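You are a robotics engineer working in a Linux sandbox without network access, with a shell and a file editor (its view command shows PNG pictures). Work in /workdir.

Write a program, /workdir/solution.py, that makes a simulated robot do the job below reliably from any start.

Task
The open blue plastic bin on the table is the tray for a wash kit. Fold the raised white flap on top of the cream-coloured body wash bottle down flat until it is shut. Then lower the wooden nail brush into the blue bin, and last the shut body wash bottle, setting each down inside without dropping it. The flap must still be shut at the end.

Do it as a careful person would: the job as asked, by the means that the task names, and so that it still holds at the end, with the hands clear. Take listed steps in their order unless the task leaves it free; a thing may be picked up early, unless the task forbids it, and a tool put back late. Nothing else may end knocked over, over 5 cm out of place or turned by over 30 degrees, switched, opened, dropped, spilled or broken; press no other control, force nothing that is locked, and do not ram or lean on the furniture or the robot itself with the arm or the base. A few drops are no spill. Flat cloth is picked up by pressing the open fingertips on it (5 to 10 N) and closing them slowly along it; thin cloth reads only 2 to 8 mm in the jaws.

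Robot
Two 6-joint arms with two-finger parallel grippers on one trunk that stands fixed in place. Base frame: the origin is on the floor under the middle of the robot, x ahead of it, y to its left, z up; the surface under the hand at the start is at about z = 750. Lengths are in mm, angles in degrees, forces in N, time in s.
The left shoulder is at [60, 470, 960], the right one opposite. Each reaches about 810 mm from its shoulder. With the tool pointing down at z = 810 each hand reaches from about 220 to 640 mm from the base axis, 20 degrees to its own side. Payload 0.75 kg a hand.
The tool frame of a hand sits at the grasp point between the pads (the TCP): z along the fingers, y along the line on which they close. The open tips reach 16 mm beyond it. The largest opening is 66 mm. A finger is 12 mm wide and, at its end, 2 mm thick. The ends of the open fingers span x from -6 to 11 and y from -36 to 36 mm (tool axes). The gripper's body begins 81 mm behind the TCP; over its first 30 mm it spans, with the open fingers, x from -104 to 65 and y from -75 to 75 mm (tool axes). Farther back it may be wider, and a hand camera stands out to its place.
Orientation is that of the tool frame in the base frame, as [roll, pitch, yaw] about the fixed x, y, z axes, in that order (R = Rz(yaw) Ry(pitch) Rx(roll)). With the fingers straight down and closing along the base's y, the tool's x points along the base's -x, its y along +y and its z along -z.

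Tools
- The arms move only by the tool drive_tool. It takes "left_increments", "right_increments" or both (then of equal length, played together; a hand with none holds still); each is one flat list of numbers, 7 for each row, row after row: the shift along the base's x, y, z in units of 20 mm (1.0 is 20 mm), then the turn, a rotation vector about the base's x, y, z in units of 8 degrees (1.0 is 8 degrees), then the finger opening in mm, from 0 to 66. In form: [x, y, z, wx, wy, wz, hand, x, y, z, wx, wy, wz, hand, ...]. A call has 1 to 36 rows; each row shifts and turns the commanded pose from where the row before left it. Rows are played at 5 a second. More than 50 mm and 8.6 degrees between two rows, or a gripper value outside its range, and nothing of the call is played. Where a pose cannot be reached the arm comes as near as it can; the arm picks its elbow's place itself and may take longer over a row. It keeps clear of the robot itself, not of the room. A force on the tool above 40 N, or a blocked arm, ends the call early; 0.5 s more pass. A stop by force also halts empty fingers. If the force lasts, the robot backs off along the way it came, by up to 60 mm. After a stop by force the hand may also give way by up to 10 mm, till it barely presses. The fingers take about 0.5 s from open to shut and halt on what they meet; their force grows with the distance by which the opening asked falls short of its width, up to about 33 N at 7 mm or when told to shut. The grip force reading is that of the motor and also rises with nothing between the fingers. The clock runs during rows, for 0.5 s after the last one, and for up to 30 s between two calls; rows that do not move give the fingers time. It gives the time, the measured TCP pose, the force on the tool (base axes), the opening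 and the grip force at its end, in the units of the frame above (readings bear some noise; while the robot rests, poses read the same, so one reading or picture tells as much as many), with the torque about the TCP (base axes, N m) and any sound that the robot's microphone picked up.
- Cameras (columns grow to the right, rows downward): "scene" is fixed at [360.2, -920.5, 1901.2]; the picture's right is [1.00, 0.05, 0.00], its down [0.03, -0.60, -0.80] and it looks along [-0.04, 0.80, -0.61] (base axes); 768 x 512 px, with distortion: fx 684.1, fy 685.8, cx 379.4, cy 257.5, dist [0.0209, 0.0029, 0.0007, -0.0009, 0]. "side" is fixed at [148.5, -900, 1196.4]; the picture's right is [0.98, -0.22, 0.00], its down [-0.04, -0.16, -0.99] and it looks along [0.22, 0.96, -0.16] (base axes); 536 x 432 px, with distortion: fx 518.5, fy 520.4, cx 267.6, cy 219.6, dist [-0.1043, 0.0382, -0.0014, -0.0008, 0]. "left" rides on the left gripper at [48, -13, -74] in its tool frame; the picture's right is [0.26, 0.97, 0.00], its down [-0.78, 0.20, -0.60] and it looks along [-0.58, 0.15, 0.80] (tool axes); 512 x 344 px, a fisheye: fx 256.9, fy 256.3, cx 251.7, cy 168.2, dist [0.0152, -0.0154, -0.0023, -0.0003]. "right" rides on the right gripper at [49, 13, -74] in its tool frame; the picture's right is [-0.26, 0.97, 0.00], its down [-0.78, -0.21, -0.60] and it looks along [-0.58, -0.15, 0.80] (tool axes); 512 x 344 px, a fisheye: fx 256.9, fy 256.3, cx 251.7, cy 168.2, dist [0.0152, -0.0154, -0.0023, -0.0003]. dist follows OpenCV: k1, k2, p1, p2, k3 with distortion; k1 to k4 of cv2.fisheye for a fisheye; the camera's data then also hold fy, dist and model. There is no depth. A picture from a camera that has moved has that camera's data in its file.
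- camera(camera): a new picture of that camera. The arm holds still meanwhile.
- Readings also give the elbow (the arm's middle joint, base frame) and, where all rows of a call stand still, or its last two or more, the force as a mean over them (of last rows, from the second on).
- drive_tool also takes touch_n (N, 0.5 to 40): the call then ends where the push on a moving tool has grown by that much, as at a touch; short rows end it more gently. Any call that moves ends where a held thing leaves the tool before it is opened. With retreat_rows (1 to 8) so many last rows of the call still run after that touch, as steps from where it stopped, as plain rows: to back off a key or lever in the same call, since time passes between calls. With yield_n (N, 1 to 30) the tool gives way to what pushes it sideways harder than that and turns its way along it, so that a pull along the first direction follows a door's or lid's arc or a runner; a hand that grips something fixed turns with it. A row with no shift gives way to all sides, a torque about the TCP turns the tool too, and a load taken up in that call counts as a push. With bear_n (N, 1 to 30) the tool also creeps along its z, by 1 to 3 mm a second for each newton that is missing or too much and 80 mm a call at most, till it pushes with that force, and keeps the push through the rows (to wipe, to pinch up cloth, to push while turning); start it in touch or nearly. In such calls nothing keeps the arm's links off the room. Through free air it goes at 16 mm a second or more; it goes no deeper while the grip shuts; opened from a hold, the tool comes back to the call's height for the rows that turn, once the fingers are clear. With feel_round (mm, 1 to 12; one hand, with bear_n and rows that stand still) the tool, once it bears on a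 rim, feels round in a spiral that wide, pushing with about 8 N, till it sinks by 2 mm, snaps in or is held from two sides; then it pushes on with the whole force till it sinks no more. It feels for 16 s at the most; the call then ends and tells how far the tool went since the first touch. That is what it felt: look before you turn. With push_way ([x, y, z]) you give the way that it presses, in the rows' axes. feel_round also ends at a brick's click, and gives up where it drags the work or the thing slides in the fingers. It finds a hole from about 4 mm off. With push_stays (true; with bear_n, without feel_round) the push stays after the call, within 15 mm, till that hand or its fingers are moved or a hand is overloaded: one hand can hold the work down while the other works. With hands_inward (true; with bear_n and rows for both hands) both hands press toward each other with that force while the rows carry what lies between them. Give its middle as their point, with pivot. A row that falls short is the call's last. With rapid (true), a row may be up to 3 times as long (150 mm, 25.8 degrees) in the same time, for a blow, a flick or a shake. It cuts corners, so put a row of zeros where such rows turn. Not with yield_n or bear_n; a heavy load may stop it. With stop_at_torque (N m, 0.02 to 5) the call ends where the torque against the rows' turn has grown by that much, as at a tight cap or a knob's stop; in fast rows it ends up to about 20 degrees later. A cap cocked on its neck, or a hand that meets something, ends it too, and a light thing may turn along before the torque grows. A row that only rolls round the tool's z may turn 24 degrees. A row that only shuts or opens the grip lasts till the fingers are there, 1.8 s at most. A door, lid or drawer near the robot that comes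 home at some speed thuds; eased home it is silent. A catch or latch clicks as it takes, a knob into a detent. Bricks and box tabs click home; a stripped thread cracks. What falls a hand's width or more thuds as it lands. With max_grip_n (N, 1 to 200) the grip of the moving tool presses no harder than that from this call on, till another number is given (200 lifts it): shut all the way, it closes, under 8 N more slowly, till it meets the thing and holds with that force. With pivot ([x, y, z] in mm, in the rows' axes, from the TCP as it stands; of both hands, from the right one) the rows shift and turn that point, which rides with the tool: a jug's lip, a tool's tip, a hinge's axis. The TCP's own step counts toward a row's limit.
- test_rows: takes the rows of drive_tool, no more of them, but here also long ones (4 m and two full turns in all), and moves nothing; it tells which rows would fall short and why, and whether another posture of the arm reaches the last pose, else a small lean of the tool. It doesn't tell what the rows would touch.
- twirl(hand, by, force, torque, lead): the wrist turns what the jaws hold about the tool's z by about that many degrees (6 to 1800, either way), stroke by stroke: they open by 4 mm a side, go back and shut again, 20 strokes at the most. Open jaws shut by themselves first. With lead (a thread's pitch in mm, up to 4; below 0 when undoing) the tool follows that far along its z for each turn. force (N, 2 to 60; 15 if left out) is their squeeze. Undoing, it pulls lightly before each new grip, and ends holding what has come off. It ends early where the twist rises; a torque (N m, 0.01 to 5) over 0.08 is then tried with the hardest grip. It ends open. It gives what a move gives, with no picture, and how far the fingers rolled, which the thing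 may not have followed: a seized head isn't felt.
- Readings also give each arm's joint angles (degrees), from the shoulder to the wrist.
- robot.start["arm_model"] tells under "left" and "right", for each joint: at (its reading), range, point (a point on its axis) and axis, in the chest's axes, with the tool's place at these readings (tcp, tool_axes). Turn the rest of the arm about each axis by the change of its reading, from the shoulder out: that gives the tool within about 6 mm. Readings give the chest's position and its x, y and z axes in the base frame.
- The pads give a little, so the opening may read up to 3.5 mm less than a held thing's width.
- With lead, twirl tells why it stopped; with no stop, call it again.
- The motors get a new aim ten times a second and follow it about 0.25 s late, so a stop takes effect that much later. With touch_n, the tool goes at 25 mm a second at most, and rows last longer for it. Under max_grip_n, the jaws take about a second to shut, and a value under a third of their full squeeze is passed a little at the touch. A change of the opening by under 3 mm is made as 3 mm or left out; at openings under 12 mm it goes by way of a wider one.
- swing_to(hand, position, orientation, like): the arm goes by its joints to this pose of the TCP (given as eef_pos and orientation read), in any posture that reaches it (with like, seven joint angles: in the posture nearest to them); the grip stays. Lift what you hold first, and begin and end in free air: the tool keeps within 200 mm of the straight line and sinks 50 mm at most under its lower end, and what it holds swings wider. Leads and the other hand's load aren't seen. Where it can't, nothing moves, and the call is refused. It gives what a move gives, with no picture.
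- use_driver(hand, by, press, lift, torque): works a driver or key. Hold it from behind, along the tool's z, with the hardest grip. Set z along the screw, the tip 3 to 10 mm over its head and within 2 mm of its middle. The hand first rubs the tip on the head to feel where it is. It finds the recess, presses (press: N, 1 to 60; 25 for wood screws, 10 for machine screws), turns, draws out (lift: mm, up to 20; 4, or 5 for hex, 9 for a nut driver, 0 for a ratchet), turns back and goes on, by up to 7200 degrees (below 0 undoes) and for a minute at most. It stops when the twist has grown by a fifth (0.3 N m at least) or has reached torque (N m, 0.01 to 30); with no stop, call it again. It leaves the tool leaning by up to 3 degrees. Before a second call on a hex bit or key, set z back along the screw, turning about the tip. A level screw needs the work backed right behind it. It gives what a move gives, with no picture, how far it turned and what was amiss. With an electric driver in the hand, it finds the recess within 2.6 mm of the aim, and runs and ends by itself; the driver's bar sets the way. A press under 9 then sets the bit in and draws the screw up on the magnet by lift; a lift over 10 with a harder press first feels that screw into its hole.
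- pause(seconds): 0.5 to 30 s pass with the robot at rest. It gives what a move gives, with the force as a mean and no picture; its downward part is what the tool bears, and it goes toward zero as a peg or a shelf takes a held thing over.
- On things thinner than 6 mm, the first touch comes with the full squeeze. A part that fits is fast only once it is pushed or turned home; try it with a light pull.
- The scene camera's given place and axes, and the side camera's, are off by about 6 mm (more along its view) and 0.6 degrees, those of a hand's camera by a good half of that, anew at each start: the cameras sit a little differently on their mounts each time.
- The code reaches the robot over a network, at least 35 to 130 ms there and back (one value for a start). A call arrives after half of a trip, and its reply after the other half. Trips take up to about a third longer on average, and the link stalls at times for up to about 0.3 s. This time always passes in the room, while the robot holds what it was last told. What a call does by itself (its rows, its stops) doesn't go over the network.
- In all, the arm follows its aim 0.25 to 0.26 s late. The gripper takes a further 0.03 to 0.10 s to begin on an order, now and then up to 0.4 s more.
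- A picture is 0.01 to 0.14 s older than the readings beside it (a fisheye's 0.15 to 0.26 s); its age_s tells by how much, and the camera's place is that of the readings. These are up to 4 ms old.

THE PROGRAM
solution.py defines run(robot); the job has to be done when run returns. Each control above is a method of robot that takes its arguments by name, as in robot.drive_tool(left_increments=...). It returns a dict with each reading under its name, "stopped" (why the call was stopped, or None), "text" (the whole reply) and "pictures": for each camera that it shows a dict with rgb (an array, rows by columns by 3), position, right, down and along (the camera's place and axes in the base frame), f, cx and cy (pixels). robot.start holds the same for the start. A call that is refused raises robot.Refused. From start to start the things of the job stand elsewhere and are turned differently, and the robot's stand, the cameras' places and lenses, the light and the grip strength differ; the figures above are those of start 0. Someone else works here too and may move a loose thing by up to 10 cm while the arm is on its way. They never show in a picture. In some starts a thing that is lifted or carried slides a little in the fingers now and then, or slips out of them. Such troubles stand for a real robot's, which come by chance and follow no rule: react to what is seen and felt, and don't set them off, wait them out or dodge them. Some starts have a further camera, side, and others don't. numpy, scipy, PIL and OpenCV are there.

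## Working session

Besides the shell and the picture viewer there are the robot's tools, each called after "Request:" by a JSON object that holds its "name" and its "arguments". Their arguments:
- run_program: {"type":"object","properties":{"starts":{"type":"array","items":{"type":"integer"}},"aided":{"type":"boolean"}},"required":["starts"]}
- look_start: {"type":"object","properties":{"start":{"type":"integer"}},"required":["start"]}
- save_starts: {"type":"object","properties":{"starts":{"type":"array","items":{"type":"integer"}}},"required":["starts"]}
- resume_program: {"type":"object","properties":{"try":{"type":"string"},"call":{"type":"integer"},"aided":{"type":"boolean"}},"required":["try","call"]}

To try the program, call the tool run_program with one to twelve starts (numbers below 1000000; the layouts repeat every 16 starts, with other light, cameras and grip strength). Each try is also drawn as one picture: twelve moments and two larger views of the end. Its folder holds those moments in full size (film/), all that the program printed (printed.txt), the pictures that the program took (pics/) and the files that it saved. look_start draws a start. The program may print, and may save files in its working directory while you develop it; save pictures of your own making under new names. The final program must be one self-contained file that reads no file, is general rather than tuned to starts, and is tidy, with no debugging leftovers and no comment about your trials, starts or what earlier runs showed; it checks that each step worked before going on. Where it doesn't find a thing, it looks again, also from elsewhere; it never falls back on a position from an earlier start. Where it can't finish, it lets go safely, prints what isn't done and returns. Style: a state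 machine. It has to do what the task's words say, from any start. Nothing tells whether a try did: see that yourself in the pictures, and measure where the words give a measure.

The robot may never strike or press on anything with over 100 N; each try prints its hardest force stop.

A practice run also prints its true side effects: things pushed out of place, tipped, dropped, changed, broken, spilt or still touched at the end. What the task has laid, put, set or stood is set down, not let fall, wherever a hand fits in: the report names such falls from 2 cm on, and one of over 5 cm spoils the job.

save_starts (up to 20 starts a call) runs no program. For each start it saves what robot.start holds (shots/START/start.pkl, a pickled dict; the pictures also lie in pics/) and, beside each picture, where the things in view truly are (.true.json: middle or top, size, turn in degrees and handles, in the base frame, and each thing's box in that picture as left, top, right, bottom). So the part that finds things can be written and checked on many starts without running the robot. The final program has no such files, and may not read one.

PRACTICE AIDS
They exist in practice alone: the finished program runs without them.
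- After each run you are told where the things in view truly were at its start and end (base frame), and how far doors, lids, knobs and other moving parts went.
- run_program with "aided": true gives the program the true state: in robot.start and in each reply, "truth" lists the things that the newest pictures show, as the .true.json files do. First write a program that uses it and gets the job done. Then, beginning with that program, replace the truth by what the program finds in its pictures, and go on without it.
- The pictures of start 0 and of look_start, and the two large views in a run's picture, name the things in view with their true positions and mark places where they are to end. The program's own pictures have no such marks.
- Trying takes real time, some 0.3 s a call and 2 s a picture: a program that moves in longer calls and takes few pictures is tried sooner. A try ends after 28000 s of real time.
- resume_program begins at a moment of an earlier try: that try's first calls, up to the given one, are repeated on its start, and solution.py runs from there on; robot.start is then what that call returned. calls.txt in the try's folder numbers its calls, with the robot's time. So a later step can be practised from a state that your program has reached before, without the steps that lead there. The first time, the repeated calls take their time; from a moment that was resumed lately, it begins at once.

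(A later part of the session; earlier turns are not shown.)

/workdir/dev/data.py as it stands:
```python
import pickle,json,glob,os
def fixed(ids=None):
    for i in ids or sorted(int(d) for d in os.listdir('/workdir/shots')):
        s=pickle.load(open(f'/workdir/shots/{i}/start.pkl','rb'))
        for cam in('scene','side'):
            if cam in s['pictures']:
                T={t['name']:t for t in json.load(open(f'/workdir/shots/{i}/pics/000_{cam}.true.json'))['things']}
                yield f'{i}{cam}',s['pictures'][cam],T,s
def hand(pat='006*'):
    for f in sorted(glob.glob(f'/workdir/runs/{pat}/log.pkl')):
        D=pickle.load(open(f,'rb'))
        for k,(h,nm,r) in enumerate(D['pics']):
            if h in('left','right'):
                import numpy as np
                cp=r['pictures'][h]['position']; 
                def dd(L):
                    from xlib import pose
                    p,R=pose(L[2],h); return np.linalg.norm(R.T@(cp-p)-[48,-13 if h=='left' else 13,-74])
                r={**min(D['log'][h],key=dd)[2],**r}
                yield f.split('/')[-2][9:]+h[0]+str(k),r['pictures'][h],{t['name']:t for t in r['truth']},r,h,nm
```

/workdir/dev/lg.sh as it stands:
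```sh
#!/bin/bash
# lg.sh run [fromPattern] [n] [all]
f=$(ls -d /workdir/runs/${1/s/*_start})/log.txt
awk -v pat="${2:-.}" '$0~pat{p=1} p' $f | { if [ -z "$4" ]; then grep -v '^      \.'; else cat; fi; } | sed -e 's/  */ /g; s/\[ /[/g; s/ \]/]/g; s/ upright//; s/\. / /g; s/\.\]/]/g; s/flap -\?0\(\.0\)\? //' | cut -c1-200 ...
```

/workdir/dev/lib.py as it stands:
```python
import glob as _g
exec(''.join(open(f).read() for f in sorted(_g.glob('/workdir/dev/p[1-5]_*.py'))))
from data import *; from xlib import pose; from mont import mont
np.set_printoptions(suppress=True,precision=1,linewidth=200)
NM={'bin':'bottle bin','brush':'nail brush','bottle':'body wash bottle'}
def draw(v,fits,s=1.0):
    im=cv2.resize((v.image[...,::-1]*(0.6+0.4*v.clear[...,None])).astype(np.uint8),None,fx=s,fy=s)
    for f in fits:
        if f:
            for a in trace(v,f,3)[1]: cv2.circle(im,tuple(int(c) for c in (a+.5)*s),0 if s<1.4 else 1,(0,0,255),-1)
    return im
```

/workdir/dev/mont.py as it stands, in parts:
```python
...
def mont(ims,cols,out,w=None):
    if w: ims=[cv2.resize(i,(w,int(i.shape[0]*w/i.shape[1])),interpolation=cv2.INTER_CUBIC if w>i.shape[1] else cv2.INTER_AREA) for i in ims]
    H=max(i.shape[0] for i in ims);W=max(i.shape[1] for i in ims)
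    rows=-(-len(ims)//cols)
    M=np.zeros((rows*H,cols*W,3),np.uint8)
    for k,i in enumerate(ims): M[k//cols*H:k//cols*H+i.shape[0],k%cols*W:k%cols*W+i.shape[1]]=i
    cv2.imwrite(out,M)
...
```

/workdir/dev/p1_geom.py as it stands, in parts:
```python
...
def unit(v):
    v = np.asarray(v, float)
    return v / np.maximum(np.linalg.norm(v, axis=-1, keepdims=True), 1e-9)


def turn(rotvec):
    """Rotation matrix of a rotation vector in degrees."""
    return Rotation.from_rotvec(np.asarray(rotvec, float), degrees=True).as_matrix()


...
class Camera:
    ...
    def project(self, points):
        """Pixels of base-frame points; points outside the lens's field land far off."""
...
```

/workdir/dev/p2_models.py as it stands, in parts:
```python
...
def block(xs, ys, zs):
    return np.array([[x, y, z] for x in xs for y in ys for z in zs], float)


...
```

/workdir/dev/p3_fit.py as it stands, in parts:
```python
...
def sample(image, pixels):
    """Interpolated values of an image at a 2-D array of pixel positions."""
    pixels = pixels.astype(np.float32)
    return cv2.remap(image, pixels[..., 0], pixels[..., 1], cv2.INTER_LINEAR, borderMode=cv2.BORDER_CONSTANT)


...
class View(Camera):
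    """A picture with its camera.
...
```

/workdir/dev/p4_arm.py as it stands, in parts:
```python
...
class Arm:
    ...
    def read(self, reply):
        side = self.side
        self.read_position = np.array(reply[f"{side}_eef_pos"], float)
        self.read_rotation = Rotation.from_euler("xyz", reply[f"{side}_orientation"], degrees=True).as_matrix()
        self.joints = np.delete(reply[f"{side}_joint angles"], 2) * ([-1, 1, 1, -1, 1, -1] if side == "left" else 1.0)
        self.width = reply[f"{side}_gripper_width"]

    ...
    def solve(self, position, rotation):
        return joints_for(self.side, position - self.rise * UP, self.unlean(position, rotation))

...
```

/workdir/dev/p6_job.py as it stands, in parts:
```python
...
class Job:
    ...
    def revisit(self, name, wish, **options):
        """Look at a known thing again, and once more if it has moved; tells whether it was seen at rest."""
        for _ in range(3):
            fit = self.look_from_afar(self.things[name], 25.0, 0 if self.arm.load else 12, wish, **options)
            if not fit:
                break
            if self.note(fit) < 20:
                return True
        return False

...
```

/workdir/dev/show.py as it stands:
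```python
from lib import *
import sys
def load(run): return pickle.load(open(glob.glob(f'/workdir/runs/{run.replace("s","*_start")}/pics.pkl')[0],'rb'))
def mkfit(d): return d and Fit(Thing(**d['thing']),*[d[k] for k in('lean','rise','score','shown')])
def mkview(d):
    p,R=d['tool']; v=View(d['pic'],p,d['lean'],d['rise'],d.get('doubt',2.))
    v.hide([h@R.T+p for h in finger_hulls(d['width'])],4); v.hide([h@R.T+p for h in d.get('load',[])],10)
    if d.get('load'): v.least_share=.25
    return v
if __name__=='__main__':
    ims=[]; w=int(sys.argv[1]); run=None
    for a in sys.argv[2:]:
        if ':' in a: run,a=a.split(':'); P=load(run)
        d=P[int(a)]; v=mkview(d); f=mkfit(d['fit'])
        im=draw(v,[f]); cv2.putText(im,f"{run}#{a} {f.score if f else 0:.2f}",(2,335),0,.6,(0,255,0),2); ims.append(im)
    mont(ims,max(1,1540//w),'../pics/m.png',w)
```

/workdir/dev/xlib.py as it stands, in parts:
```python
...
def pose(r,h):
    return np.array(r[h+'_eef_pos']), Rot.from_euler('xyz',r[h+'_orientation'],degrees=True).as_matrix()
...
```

```bash
cd /workdir/dev; ./lg.sh 013s39 . 42 a | cut -c1-170; python3 show.py 384 013s39:0 3 4 5
```

```text
SEARCH bottle call 0 t 0
 .1 t6 r n8 d[-119.1 69.8 83.6] at [281.7 -398.7 1121.1] F [10 2 6] w 66.1 flap 110.0 
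 .2 t10 l n16 d[-107.8 -306.2 -120] at [206.7 91.1 1021.6] F [-5 14 -4] w 66.1 flap 110.0 rerr 0.7 s493
 see#0 bottle z1022 s0.88 sh0.94 [264.1 119.2 750] yaw 102 flap 108 lean [2.7 0.2 0] rise 4.9 err [-6.9 -12.8] -0.6
SEARCH bin call 3 t 10
 .4 t16 l n9 d[-35.2 216.4 21.4] at [170.1 301 1040.8] F [6 -11 3] w 66.1 flap 110.0 rerr 1.7 s379
 see#1 bin z1046 s0.75 sh0.94 [320.1 351.6 750] yaw 47 lean [2.7 0.5 0.6] rise 10.3 err [-7.9 -7.4] -0.0
SEARCH brush call 5 t 16
 .6 t22 l n13 d[253.6 -200.9 -43.2] at [420.9 105.3 997] F [-15 13 -4] w 66.1 flap 110.0 rerr 0.7 s544
 see#2 brush z1007 s0.96 sh1.00 [509.4 10.7 750] yaw 157 lean [2.1 1.6 0.6] rise 11.2 err [1.4 -15.3] 0.0
FOLD None call 7 t 22
 stance left [0.6 -0.1 0.1]
 .8 t24 l n8 d[-165.5 26.3 17.4] at [261.2 129.8 1005.8] F [9 -15 3] w 66.1 flap 110.0 rerr 0.9 s459
 see#3 bottle z1017 s0.80 sh1.00 [267.3 119.4 750] yaw 104 flap 110 lean [2.6 0.2 0.6] rise 7.7 err [-3.7 -12.6] 0.9
 .10 t27 l n4 d[-13.9 -16.5 -25.9] at [247 115.5 993.4] F [-0 2 3] w 66.1 flap 110.0 rerr 1.0 s454
 see#4 bottle z1001 s0.80 sh1.00 [266.5 118.5 750] yaw 104 flap 109 lean [2.6 0.3 0.6] rise 7.7 err [-4.5 -13.5] 1.4
 .12 t30 l n7 d[2.6 0.6 -47.6] at [248.6 114.8 946.5] F [1 -1 7] w 66.1 flap 110.0 rerr 0.3 s436
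 .13 t31 l n4 d[6.7 -1.8 11] at [252.7 114.1 953] F [-7 10 -2] w 66.1 flap 110.0 rerr 0.1 s441
 .14 t33 l n4 d[10.6 3.5 6.8] at [264.5 118.6 960.2] F [-8 11 -4] w 66.1 flap 104.0 rerr 0.1 s446
 .15 t34 l n3 d[9.5 2.6 1.3] at [271.3 120.1 961.4] F [-8 12 -3] w 66.1 flap 90.7 rerr 0.6 s448
 !! moved body wash bottle [271.0, 132.0, 838.0] -> [274.0, 133.0, 838.0] yaw 103.0 103.0 tilt 2
 .16 t35 l n4 d[6.4 0.9 2.4] at [278.5 121.7 963.7] F [-8 11 -4] w 66.1 flap 87.5 rerr 0.5 s451
 !! moved body wash bottle [274.0, 133.0, 838.0] -> [278.0, 134.0, 839.0] yaw 103.0 103.0 tilt 5
 .17 t36 l n3 d[10.4 3.5 -0.8] at [288.4 125.4 963.3] F [-8 12 -3] w 66.1 flap 87.5 rerr 0.4 s454
 !! moved body wash bottle [278.0, 134.0, 839.0] -> [281.0, 134.0, 839.0] yaw 103.0 103.0 tilt 6
 .18 t37 l n3 d[5.2 -0.3 -3.1] at [293.4 125 959.1] F [-9 11 -2] w 66.1 flap 87.5 rerr 0.1 s454
 !! moved body wash bottle [281.0, 134.0, 839.0] -> [283.0, 135.0, 839.0] yaw 103.0 103.0 tilt 8
 .19 t39 l n3 d[4.2 4.7 -6.9] at [298.2 126.5 956.3] F [-2 1 5] w 66.1 flap 87.5 rerr 0.1 s454
 !! moved body wash bottle [283.0, 135.0, 839.0] -> [287.0, 135.0, 839.0] yaw 103.0 103.0 tilt 11
 .20 t40 l n4 d[5.5 2 -6.9] at [305.1 128.7 950.2] F [-0 -2 6] w 66.1 flap 87.6 rerr 0.2 s453
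 !! moved body wash bottle [287.0, 135.0, 839.0] -> [285.0, 135.0, 839.0] yaw 103.0 104.0 tilt 9
 .21 t41 l n4 d[1.1 -1 52.7] at [306.2 128.5 982] F [0 -2 -8] w 66.1 flap 87.4 rerr 0.3 s469
 see#5 bottle z990 s0.30 sh1.00 [287.3 131.4 750] yaw 117 flap 3 lean [3.1 -0.4 0.6] rise 8.8 err [2.3 -3.6] 12.8
 ** SETBACK Setback('the bottle does not show from close by')
RECOVER None call 22 t 41
 !! moved body wash bottle [285.0, 135.0, 839.0] -> [266.0, 131.0, 838.0] yaw 104.0 104.0 tilt 3
 .23 t46 l n4 d[-0.6 0.8 25.5] at [305.9 129.2 1008.6] F [2 -2 -8] w 66.1 flap 87.3 rerr 0.4 s482
PRESS None call 23 t 46
 stance left [0.8 -0.1 0.1]
 !! moved body wash bottle [266.0, 131.0, 838.0] -> [272.0, 132.0, 838.0] yaw 104.0 104.0 tilt 1
 .24 t47 l n3 d[-30.6 -6.8 -5.4] at [278.5 121.6 1007.2] F [11 -15 3] w 66.1 flap 87.3 rerr 0.2 s472
 .25 t48 l n3 d[-1.2 -0.8 -29.9] at [276.8 122.9 991] F [3 -3 6] w 66.1 flap 87.3 rerr 0.4 s462
```

View /workdir/pics/m.png

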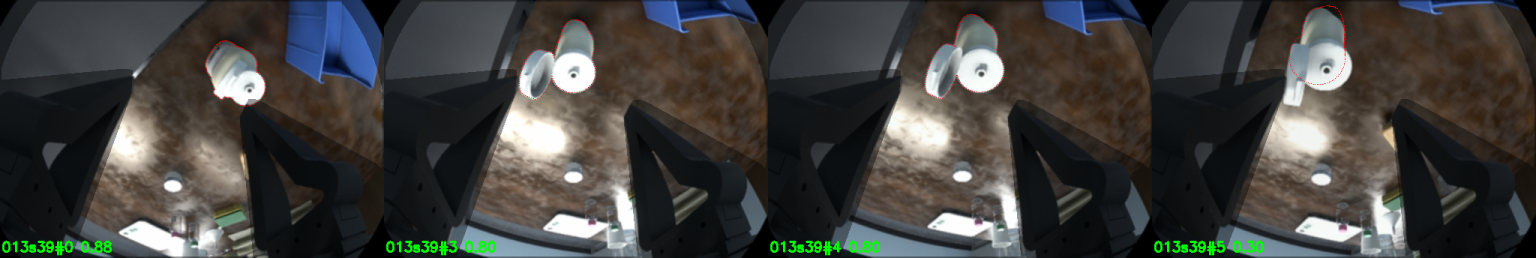

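```bash
cd /workdir/dev; grep -h "flap" ../runs/012_start23/log.txt | sed -n '8,24p' | sed -e 's/  */ /g' | cut -c1-150; ./lg.sh 013s39 'PRESS' 14 a | cut -c1-170 | tail -10
```

```text
 .8 t22 l n7 d[-145.3 41.3 17.4] at [ 249.5 135.6 1015.9] F [ 9. -13. 2.] w 65.9 flap 110.0 rerr 1.0 s454
 see#3 bottle z1017 s0.90 sh1.00 upright [261.4 126.3 750. ] yaw 104 flap 110 lean [ 2.5 -0. 0.9] rise -1.7 err [-9.6 -5.7] 1.1
 .10 t24 l n3 d[ -5.7 -14.5 -26.6] at [ 240.6 122.7 1003.4] F [1. 0. 6.] w 65.9 flap 110.0 rerr 0.5 s453
 .11 t25 l n3 d[ 2.4 -2.5 -1.7] at [241.6 121.2 997.3] F [-7. 12. -4.] w 65.9 flap 110.0 rerr 0.6 s454
 see#4 bottle z996 s0.91 sh1.00 upright [261.7 125.7 750. ] yaw 105 flap 109 lean [ 2.5 -0. 0.9] rise -1.5 err [-9.3 -6.3] 1.6
 .13 t28 l n5 d[ 0.3 3.7 -46.1] at [242.6 122.8 955.1] F [-0. -1. 6.] w 65.9 flap 110.0 rerr 0.3 s431
 .14 t29 l n4 d[ 7.2 -2.7 11.5] at [248.9 122.5 962.4] F [-7. 12. -3.] w 65.9 flap 110.0 rerr 0.6 s439
 .15 t31 l n5 d[11.3 3.9 17.1] at [259.6 125.3 969.2] F [-1. -1. -5.] w 65.9 flap 106.0 rerr 0.4 s444
 .16 t32 l n5 d[ 6.5 0.8 -7.8] at [267. 126.8 971.4] F [-8. 10. -3.] w 65.9 flap 94.5 rerr 0.7 s445
 .17 t34 l n3 d[10. 4.2 1.3] at [275.8 130.2 973.6] F [-8. 12. -3.] w 65.9 flap 77.7 rerr 0.3 s450
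 .18 t35 l n3 d[ 5.3 -1.2 -1.9] at [281.3 130.6 971.6] F [-8. 11. -2.] w 65.9 flap 66.8 rerr 0.6 s450
 .19 t36 l n3 d[ 9.6 4.2 -2.9] at [290.4 133.3 968.7] F [-9. 10. -4.] w 65.9 flap 45.1 rerr 0.7 s450
 .20 t37 l n3 d[ 2.3 -0. -4.4] at [293.5 133.6 965.8] F [-5. 5. 2.] w 65.9 flap 36.7 rerr 0.5 s451
 .21 t38 l n4 d[ 5.5 6.1 -10.6] at [300.1 137.9 956.7] F [-1. -1. 6.] w 65.9 flap 11.0 rerr 0.7 s449
 .22 t40 l n4 d[-0.9 -2.2 54.7] at [299.2 136.9 992. ] F [ 0. -2. -8.] w 65.9 flap 10.7 rerr 0.8 s467
 see#5 bottle z990 s0.87 sh0.92 upright [263.5 126. 750. ] yaw 105 flap 10 lean [2.4 0. 0.9] rise -0.7 err [-7.5 -6. ] 1.6
 .24 t44 l n4 d[-0.2 0.8 23.7] at [ 299.9 136.2 1017. ] F [ 2. -2. -8.] w 65.9 flap 10.7 rerr 0.7 s479
 .25 t48 l n3 d[-1.2 -0.8 -29.9] at [276.8 122.9 991] F [3 -3 6] w 66.1 flap 87.3 rerr 0.4 s462
 see#6 bottle z999 s0.82 sh1.00 [275.2 121.7 750] yaw 104 flap 87 lean [3 -1.3 0.6] rise 7.4 err [3.2 -10.3] 0.2
 .27 t52 l n3 d[10.4 0.7 1.8] at [284 124.3 990.1] F [-8 12 -4] w 66.1 flap 87.3 rerr 0.5 s465
 see#7 bottle z998 s0.81 sh1.00 [268.4 121.9 750] yaw 102 lean [3.3 0.2 0.6] rise 14.0 err [-2.6 -10.1] -2.0
 !! moved body wash bottle [271.0, 132.0, 838.0] -> [262.0, 130.0, 839.0] yaw 104.0 104.0 tilt 6
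 .29 t56 l n3 d[-6 2.4 0.5] at [280.5 123.8 982.8] F [9 -12 3] w 66.1 flap 62.1 rerr 0.6 s459
 see#8 bottle z997 s0.55 sh0.96 [246.9 116.2 750] yaw 108 lean [2.4 4.9 0.6] rise 13.5 err [-15.1 -13.8] 3.8
 !! moved body wash bottle [262.0, 130.0, 839.0] -> [209.0, 114.0, 826.0] yaw 104.0 103.0 tilt 43
 .31 t60 l n4 d[-23 -4.2 0.3] at [256.9 119.4 980.2] F [8 -15 2] w 66.1 flap 51.0 rerr 0.3 s444
 !! moved body wash bottle [209.0, 114.0, 826.0] -> [210.0, 110.0, 826.0] yaw 103.0 94.0 tilt 45
```

```bash
cd /workdir/dev; cat xlib.py | head -12; cat > /tmp/z.py <<'E'
import sys; sys.path.insert(0,'/workdir/dev')
from show import *
ims=[]
for run,i in (('013s39',4),('012s23',4),('011s9',4),('012s31',8),('012s22',4),('011s12',4)):
    d=load(run)[i]; v=View(d['pic'],d['tool'][0]); p,R=d['tool']
    im=(255*(v.image[...,::-1]/255)**0.55).astype(np.uint8).copy()
    for s in(-1,1):
        for x in(-6,11):
            c=v.project(np.array([x,s*33,16.])@R.T+p); cv2.circle(im,tuple(np.round(c).astype(int)),1,(0,0,255),-1)
    cv2.putText(im,f"{run} {d['side']} rise {d['fit']['rise']:.1f}",(2,335),0,.6,(0,255,0),2); ims.append(im); print((v.position-p)@R, v.focal,v.centre)
mont(ims,3,'../pics/m.png',512)
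E
python3 /tmp/z.py
```

```text
import numpy as np, pickle, os, sys
from scipy.spatial.transform import Rotation as Rot
np.set_printoptions(suppress=True,linewidth=200)
def pose(r,h):
    return np.array(r[h+'_eef_pos']), Rot.from_euler('xyz',r[h+'_orientation'],degrees=True).as_matrix()
def Rz(a): return Rot.from_euler('z',a,degrees=True).as_matrix()
def Ry(a): return Rot.from_euler('y',a,degrees=True).as_matrix()
def toolR(yaw,pitch=0):
    return Rz(yaw)@Ry(-pitch)@np.diag([-1.,1,-1])
def TT(r): return {t['name']:t for t in r['truth']}
class A:
    def __init__(s,robot,h):
[ 47.3 -12.8 -72.1] [256.9 256.3] [251.7 168.2]
[ 48.2 -12.8 -73.6] [256.9 256.3] [251.7 168.2]
[ 49.4  12.2 -73.8] [256.9 256.3] [251.7 168.2]
[ 48.8 -12.6 -73.7] [256.9 256.3] [251.7 168.2]
[ 48.6 -13.4 -73.6] [256.9 256.3] [251.7 168.2]
[ 48.6  12.2 -73.5] [256.9 256.3] [251.7 168.2]
```

View /workdir/pics/m.png

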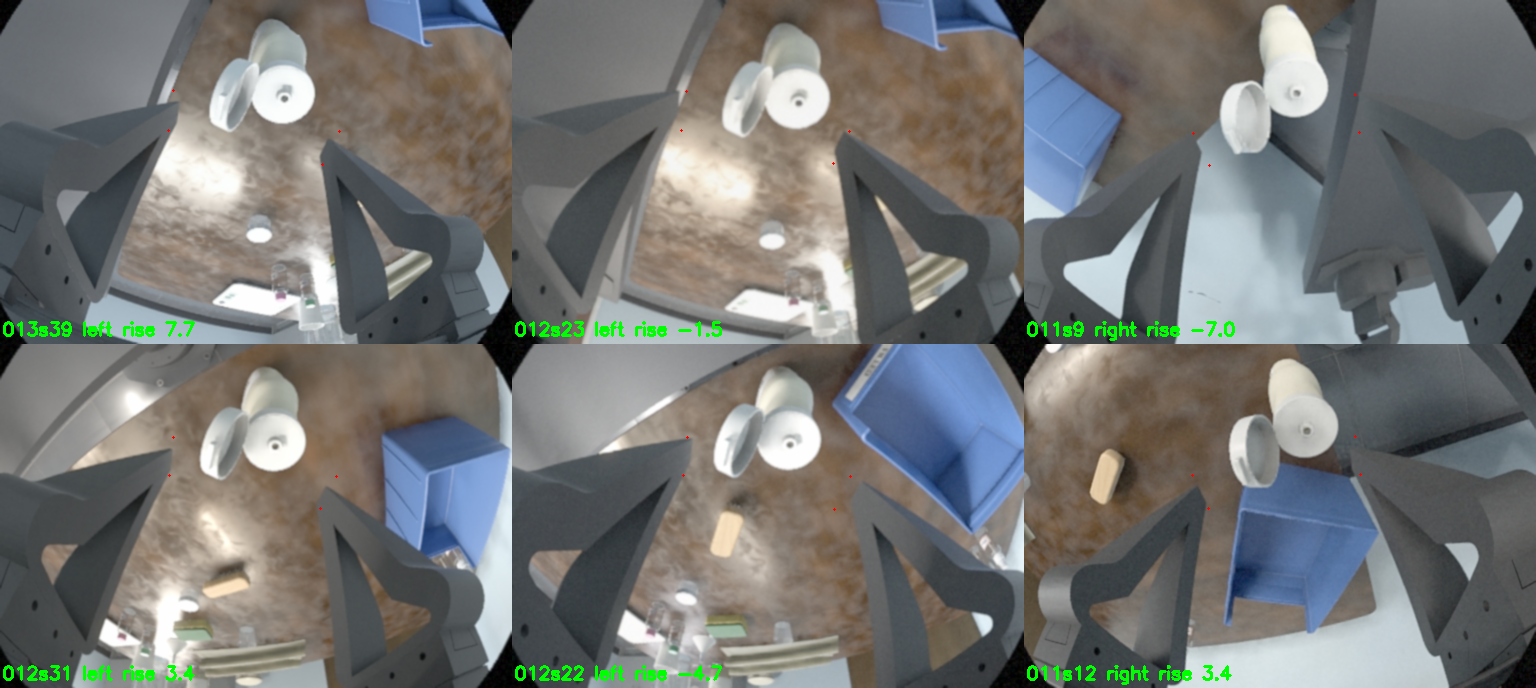

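```bash
cd /workdir/dev; cat > t8.py <<'E'
from lib import *
from scipy.optimize import least_squares
def pics():
    out=[]
    for i in range(60):
        s=pickle.load(open(f'/workdir/shots/{i}/start.pkl','rb'))
        for h in('left','right'):
            p,R=pose(s,h); v=View(s['pictures'][h],p); v.position=(v.position-p)@R; v.axes=R.T@v.axes; v.side=h; v.w=s[h+'_gripper_width']; out.append(v)
    return out
def pts(L,n=(16,4,12)):
    P=[];D=[]
    for (a,b),k in zip(L,n):
        for s in(-1,1):
            m=np.array([1,s,1]); P+=list(np.linspace(a*m,b*m,k)); D+=[unit((b-a)*m)]*k
    return np.array(P),np.array(D)
def grad(v):
    g=np.log(cv2.GaussianBlur(v.image,(0,0),1.0)+20); return cv2.Sobel(g,-1,1,0)/8,cv2.Sobel(g,-1,0,1)/8
def score(v,P,D,T):
    px=v.project(P-T[:,None]); n=unit(v.project(P+D*.5)-v.project(P))[:,::-1]*[1,-1]
    gx,gy=v.g; a=np.linalg.norm(sample(gx,px)*n[:,:1]+sample(gy,px)*n[:,1:],axis=-1)
    return (a/(a+0.08)).mean(1)
if __name__=='__main__':
    V=pics()
    for h in('left','right'): print(h,np.mean([v.position for v in V if v.side==h],0),np.std([v.position for v in V if v.side==h],0))
    L=np.array([[[-4.5,33,13],[-17,33,-25]],[[6,33,16],[-2,33,16]],[[8.5,37,13],[19,49,-17]]],float)
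    for v in V: v.g=grad(v)
    G=block(np.arange(-9,9.1,1),np.arange(-8,8.1,1),np.arange(-10,10.1,1))
    for it in range(4):
        P,D=pts(L); obs=[]; T=[]; S=[]
        for v in V:
            s=score(v,P,D,G); t=G[s.argmax()]; T.append(t); S.append(s.max())
            px=v.project(P-t); n=unit(v.project(P+D*.5)-v.project(P))[:,::-1]*[1,-1]; r=7 if it<2 else 3
            o=np.arange(-r,r+.1,.25); ln=px[:,None]+o[:,None]*n[:,None]; a=np.linalg.norm(sample(v.g[0],ln)*n[:,None,:1]+sample(v.g[1],ln)*n[:,None,1:],axis=-1)
            k=a.argmax(1); w=a.max(1); obs.append((px+o[k][:,None]*n,n,w/(w+.08)))
        X=np.c_[T,np.zeros((len(V),3))]; L0=L.copy(); sig=np.array([2.5,2.5,2.5,.25,.25,.25])
        def res(v,ob,P,x):
            q=(P-x[:3]-v.position)@turn(x[3:])+v.position; return ((v.project(q)-ob[0])*ob[1]).sum(1)*ob[2]
        for k in range(6):  # Gauss-Newton with Schur complement
            H=np.eye(18)/3**2; g=-(L-L0).ravel()/9; keep=[]; P=pts(L)[0]; Pj=[pts(L+.05*e.reshape(3,2,3))[0] for e in np.eye(18)]
            for v,ob,x in zip(V,obs,X):
                r=res(v,ob,P,x); W=1/(1+(r/1.)**2); A=np.column_stack([(res(v,ob,p,x)-r)/.05 for p in Pj]); B=np.column_stack([(res(v,ob,P,x+.02*e)-r)/.02 for e in np.eye(6)])
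                Hb=np.linalg.inv(B.T*W@B+np.diag(1/sig**2)); gb=-B.T*W@r-x/sig**2; C=A.T*W@B
                H+=A.T*W@A-C@Hb@C.T; g+=-A.T*W@r-C@Hb@gb; keep.append((Hb,gb,C))
            d=np.linalg.solve(H,g); L=L+d.reshape(3,2,3); X+=[Hb@(gb-C.T@d) for Hb,gb,C in keep]
        P=pts(L)[0]; np.set_printoptions(precision=2)
        print(it,'score',np.percentile(S,[0,10,50]),'med res',np.median([np.abs(res(v,ob,P,x)) for v,ob,x in zip(V,obs,X)]),'mean',X.mean(0),'std',X.std(0)); print(L.reshape(3,6))
    pickle.dump((L,X,S),open('fing.pkl','wb'))
    ims=[]
    for i in list(np.argsort(S)[:4])+[0,1]:
        v=V[i]; im=(255*(v.image[...,::-1]/255)**0.55).astype(np.uint8).copy()
        for c in v.project((P-X[i,:3]-v.position)@turn(X[i,3:])+v.position): cv2.circle(im,tuple(np.round(c).astype(int)),1,(0,0,255),-1)
        ims.append(im); print(i,S[i],X[i])
    mont(ims,3,'../pics/m.png',512)
E
OMP_NUM_THREADS=1 python3 t8.py
```

```text
left [ 48.5 -12.9 -73.6] [0.3 0.3 0.3]
right [ 48.5  12.9 -73.5] [0.7 0.7 0.1]
0 score [0.36 0.39 0.45] med res 0.4821488567029739 mean [-0.07  0.13  0.46 -0.04  0.    0.05] std [3.27 3.32 4.73 0.14 0.08 0.33]
[[  5.8   27.95   3.82  -4.88  27.57 -42.16]
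 [ -4.04  27.61   0.33  -9.77  30.16   6.54]
 [ 13.41  45.57   1.08  21.87  63.41 -33.61]]
1 score [0.42 0.48 0.53] med res 0.36969439542592347 mean [-0.02 -0.17  0.39 -0.03  0.   -0.02] std [2.78 2.72 4.12 0.12 0.08 0.23]
[[  4.21  26.21 -11.64  -2.73  25.37 -49.98]
 [ -3.24  26.68  -6.99  -8.27  28.63  -2.45]
 [ 15.01  52.45 -14.51  21.24  65.61 -45.89]]
2 score [0.43 0.48 0.53] med res 0.2893530404261214 mean [-0.13 -0.48  0.25 -0.01  0.   -0.05] std [2.75 2.8  4.07 0.09 0.08 0.19]
[[  7.66  22.32 -22.29   1.61  22.   -52.67]
 [  2.64  23.2  -13.24  -2.61  24.91  -8.68]
 [ 16.82  53.15 -24.75  23.42  61.67 -52.32]]
3 score [0.4  0.45 0.49] med res 0.32232326012411905 mean [-0.2  -1.13  0.21 -0.01 -0.   -0.03] std [3.13 2.85 3.78 0.09 0.09 0.18]
[[ 11.92  19.39 -25.63   5.88  19.42 -53.58]
 [ 10.84  19.47 -19.57   7.54  20.51 -16.86]
 [ 20.95  53.92 -36.42  26.77  58.41 -57.73]]
115 0.4000331668777876 [ 1.02 -3.08 -0.04  0.11  0.04  0.03]
58 0.4196016175818321 [-1.76  3.55  1.56  0.04  0.09 -0.43]
25 0.42077559320876523 [ 3.38  0.21  0.2  -0.04  0.03  0.05]
89 0.4226295116761679 [ 2.64  0.07 -3.87 -0.03  0.01  0.22]
0 0.44788121464404584 [ 1.34  3.13  2.18 -0.05  0.07 -0.27]
1 0.4986659208299012 [-3.38 -2.88  6.58  0.05  0.01 -0.07]
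```

```bash
cd /workdir/dev; python3 - <<'E'
s=open('t8.py').read()
a=s.index("        for k in range(6):"); b=s.index("        P=pts(L)[0]; np.set_print")
s=s[:a]+'''        P=pts(L)[0]
        X=np.array([least_squares(lambda x:np.r_[res(v,ob,P,x),x/sig*.7],x,loss='soft_l1').x for v,ob,x in zip(V,obs,X)])
        for h in('left','right'):
            k=np.array([v.side==h for v in V]); m=X[k].mean(0); print(h,'mean',m); X[k]-=m
        z=np.zeros((3,2,3)); z[[0,2],:,2]=1; z[1,:,0]=1
        L=least_squares(lambda l:np.r_[np.concatenate([res(v,ob,pts(l.reshape(3,2,3))[0],x) for v,ob,x in zip(V[:60],obs,X)]),(l-L0.ravel())*(1+200*z.ravel())],L.ravel(),loss='soft_l1',max_nfev=12).x.reshape(3,2,3)
'''+s[b:]
s=s.replace("range(4):\n        P,D","range(3):\n        P,D")
open('t8.py','w').write(s)
E
OMP_NUM_THREADS=1 python3 t8.py
```

```text
left [ 48.5 -12.9 -73.6] [0.3 0.3 0.3]
right [ 48.5  12.9 -73.5] [0.7 0.7 0.1]
left mean [ 2.3 -2.3  9.1 -0.9 -2.8 -0.8]
right mean [-3.   4.1  6.   1.5 -0.7  1.3]
0 score [0.36 0.39 0.45] med res 1.9390313092158156 mean [ 0.  0.  0. -0. -0. -0.] std [4.65 6.18 6.67 1.87 1.91 1.4 ]
[[ -1.33  32.9   13.    -6.97  30.93 -25.  ]
 [  6.    31.03   8.97  -2.    33.67  15.49]
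 [  8.27  45.77  13.    12.2   67.76 -17.  ]]
left mean [ 2.13 -1.02  2.39 -0.38 -0.15  0.17]
right mean [ 0.93  0.19  2.93  0.37 -0.19 -0.3 ]
1 score [0.46 0.53 0.61] med res 0.7193498549128841 mean [-0.  0.  0. -0.  0. -0.] std [3.75 3.75 5.6  0.74 0.36 0.51]
[[ -0.86  32.51  13.    -6.04  30.55 -25.  ]
 [  6.    29.82   9.36  -2.    33.18  12.04]
 [  6.93  43.83  13.    10.78  63.76 -17.03]]
left mean [ 0.36 -0.08  0.04 -0.11  0.09  0.32]
right mean [-0.72 -0.96  0.24  0.05  0.11 -0.44]
2 score [0.46 0.55 0.63] med res 0.7007319234183045 mean [ 0.  0.  0. -0. -0. -0.] std [3.54 2.91 4.94 0.45 0.24 0.39]
[[ -1.42  32.98  13.    -6.49  30.98 -25.  ]
 [  6.    30.23  11.48  -2.    32.94  12.51]
 [  7.77  41.23  13.    13.78  54.33 -17.03]]
51 0.46200478100204034 [-4.56  0.15  4.69 -0.18 -0.04  0.9 ]
36 0.4818053633127608 [ 3.02 -5.38 -4.13  0.12 -0.24 -0.02]
6 0.48214394083312256 [-2.41  1.14  1.63  0.09 -0.07  0.41]
89 0.49348908569051475 [ 2.65  0.64 -2.21  0.38 -0.18  0.09]
0 0.6795540326696912 [ 1.59  3.07  0.92 -0.33  0.03 -0.09]
1 0.6787088486348256 [-3.63 -1.82  6.22 -0.08 -0.   -0.14]
```

View /workdir/pics/m.png

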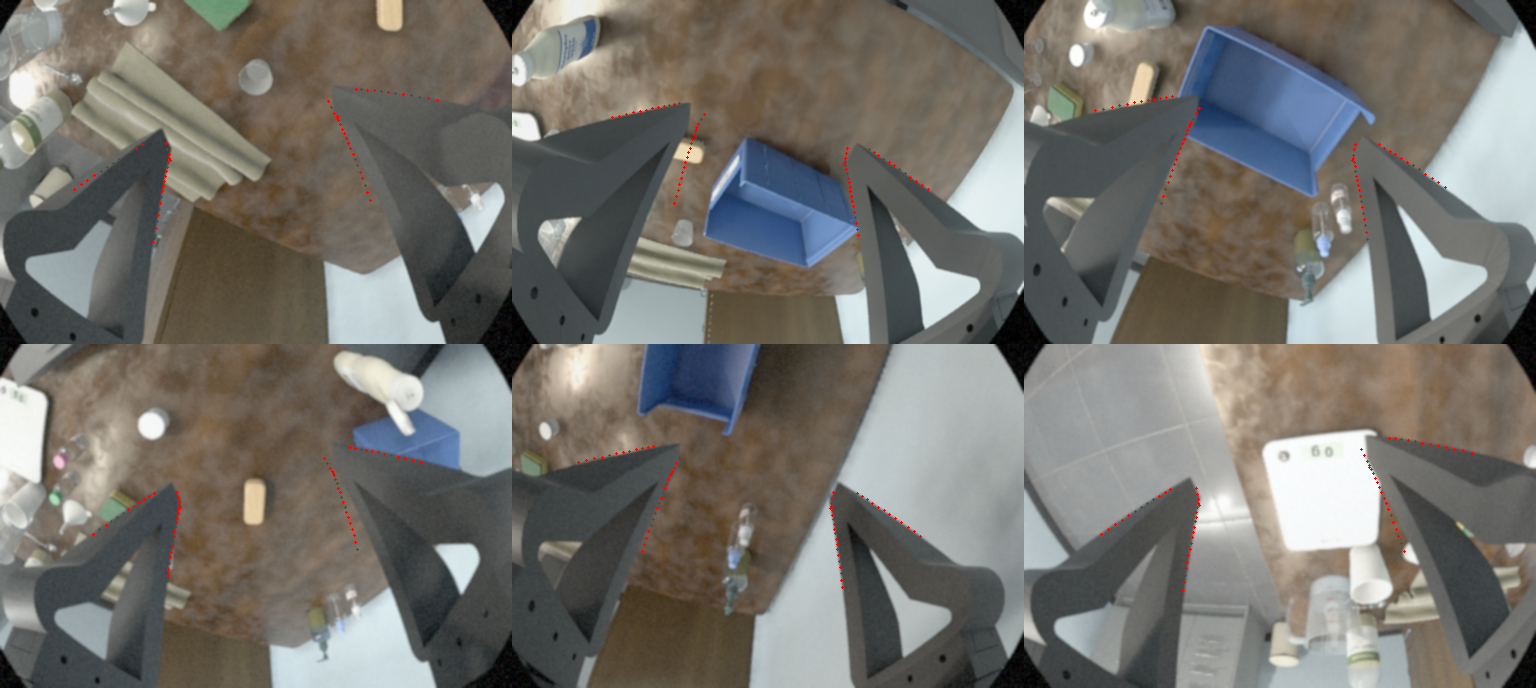

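```bash
cd /workdir/dev; cat > t9.py <<'E'
from t8 import *
np.set_printoptions(precision=2)
N=(14,14,3,3,12,12)
def pts(L,v):
    m=np.array([1,1 if v.side=='left' else -1,1])
    return np.vstack([np.linspace(a,b,k) for (a,b),k in zip(L,N)])*m,np.repeat(unit(L[:,1]-L[:,0]),N,0)*m
def res(v,ob,P,x):
    q=(P-x[:3]-v.position)@turn(x[3:])+v.position; return ((v.project(q)-ob[0])*ob[1]).sum(1)*ob[2]
V=pics()
for v in V: v.g=grad(v)
L=np.array([[[-3,-33,12],[-14,-33,-25]],[[-3,33,12],[-14,33,-25]],[[6,-33,16],[0,-33,16]],[[6,33,16],[0,33,16]],[[9,-38,13],[19,-49,-17]],[[9,38,13],[19,49,-17]]],float)
free=np.zeros((6,2,3),bool); free[:2,:,0]=1; free[2:4,:,2]=1; free[4:,:,1]=1
hand=[((164,110),(103,256)),((320,159),(337,316)),((168,101),(160,122)),((326,140),(320,159)),((168,101),(58,121)),((326,140),(408,196))]
v=V[0]; t0=np.array([1.6,2,1.])
def put(l): M=L.copy(); M[free]=l; return M
def f(l):
    M=put(l); return np.concatenate([((v.project(M[k]-t0)-a)@(unit(np.subtract(b,a))[::-1]*[1,-1])) for k,(a,b) in enumerate(hand)]+[(l-L[free])*.3])
L=put(least_squares(f,L[free]).x); print(L.reshape(6,6))
G=block(np.arange(-10,10.1,1),np.arange(-9,9.1,1),np.arange(-13,13.1,1.3)); sig=np.array([3,3,4,.25,.25,.25])
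for it in range(4):
    obs=[]; T=[]; S=[]
    for v in V:
        P,D=pts(L,v); s=score(v,P,D,G); t=G[s.argmax()]; T.append(t); S.append(s.max())
        px=v.project(P-t); n=unit(v.project(P+D*.5)-v.project(P))[:,::-1]*[1,-1]; r=6 if it<2 else 3
        o=np.arange(-r,r+.1,.25); ln=px[:,None]+o[:,None]*n[:,None]; a=np.linalg.norm(sample(v.g[0],ln)*n[:,None,:1]+sample(v.g[1],ln)*n[:,None,1:],axis=-1)
        k=a.argmax(1); w=a.max(1); obs.append((px+o[k][:,None]*n,n,w/(w+.08)))
    X=np.c_[T,np.zeros((len(V),3))]
    for k in range(3):
        X=np.array([least_squares(lambda x:np.r_[res(v,ob,pts(L,v)[0],x),x/sig*1.5],x,loss='soft_l1',max_nfev=8).x for v,ob,x in zip(V,obs,X)])
        M=np.array([[1,1,1,1,1,1] if v.side=='left' else [1,-1,1,-1,1,-1] for v in V]); m=(X*M).mean(0); X-=m*M
        L=put(least_squares(lambda l:np.concatenate([res(v,ob,pts(put(l),v)[0],x) for v,ob,x in zip(V,obs,X)]+[l-L[free]]),L[free],loss='soft_l1',max_nfev=5).x)
    print(it,'score',np.percentile(S,[0,10,50]),'med res',np.median([np.abs(res(v,ob,pts(L,v)[0],x)) for v,ob,x in zip(V,obs,X)]),'mean',m,'std',X.std(0))
print(L.reshape(6,6)); pickle.dump((L,X,S),open('fing.pkl','wb')); ims=[]
for i in list(np.argsort(S)[:4])+[0,1]:
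    v=V[i]; P=pts(L,v)[0]; im=(255*(v.image[...,::-1]/255)**0.55).astype(np.uint8).copy()
    for c in v.project((P-X[i,:3]-v.position)@turn(X[i,3:])+v.position): cv2.circle(im,tuple(np.round(c).astype(int)),1,(0,0,255),-1)
    ims.append(im); print(i,S[i],X[i])
mont(ims,3,'../pics/m.png',512)
E
OMP_NUM_THREADS=1 python3 t9.py
```

```text
[[  6.04 -33.    12.    -3.82 -33.   -25.  ]
 [ -3.54  33.    12.   -13.1   33.   -25.  ]
 [  6.   -33.    12.86   0.   -33.     6.81]
 [  6.    33.    19.35   0.    33.    17.54]
 [  9.   -35.8   13.    19.   -39.35 -17.  ]
 [  9.    32.02  13.    19.    31.84 -17.  ]]
0 score [0.5  0.56 0.64] med res 0.27365165794426305 mean [-0.    0.02  0.03  0.01 -0.01  0.  ] std [2.96 2.11 4.06 0.13 0.09 0.18]
1 score [0.54 0.6  0.68] med res 0.2370679413421493 mean [ 0.   -0.02  0.01 -0.   -0.01 -0.01] std [2.98 2.15 4.49 0.12 0.1  0.25]
2 score [0.53 0.6  0.68] med res 0.21628470864783478 mean [ 0.   -0.    0.01  0.   -0.   -0.  ] std [2.98 2.08 4.17 0.11 0.1  0.16]
3 score [0.53 0.6  0.68] med res 0.22192001550765555 mean [ 0.   -0.01  0.01 -0.   -0.   -0.01] std [2.98 2.1  4.21 0.11 0.1  0.16]
[[ -0.39 -33.    12.    -3.71 -33.   -25.  ]
 [ -1.92  33.    12.    -9.79  33.   -25.  ]
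 [  6.   -33.    14.88   0.   -33.    14.47]
 [  6.    33.    16.26   0.    33.    16.15]
 [  9.   -37.54  13.    19.   -39.33 -17.  ]
 [  9.    36.4   13.    19.    33.94 -17.  ]]
6 0.5338819413972711 [-1.65 -0.43  0.44  0.05 -0.02  0.04]
51 0.5445612142097734 [-4.34  0.07  2.85  0.02 -0.03  0.03]
89 0.5466857097263651 [ 1.04 -0.94 -0.44  0.03  0.08  0.01]
30 0.550717215318317 [ 2.58  1.07 -1.13 -0.24  0.08  0.16]
0 0.7134918196790381 [ 2.54  2.29 -2.01 -0.01  0.07 -0.12]
1 0.7174634279311254 [-3.27 -1.07  5.81  0.13 -0.08 -0.05]
```

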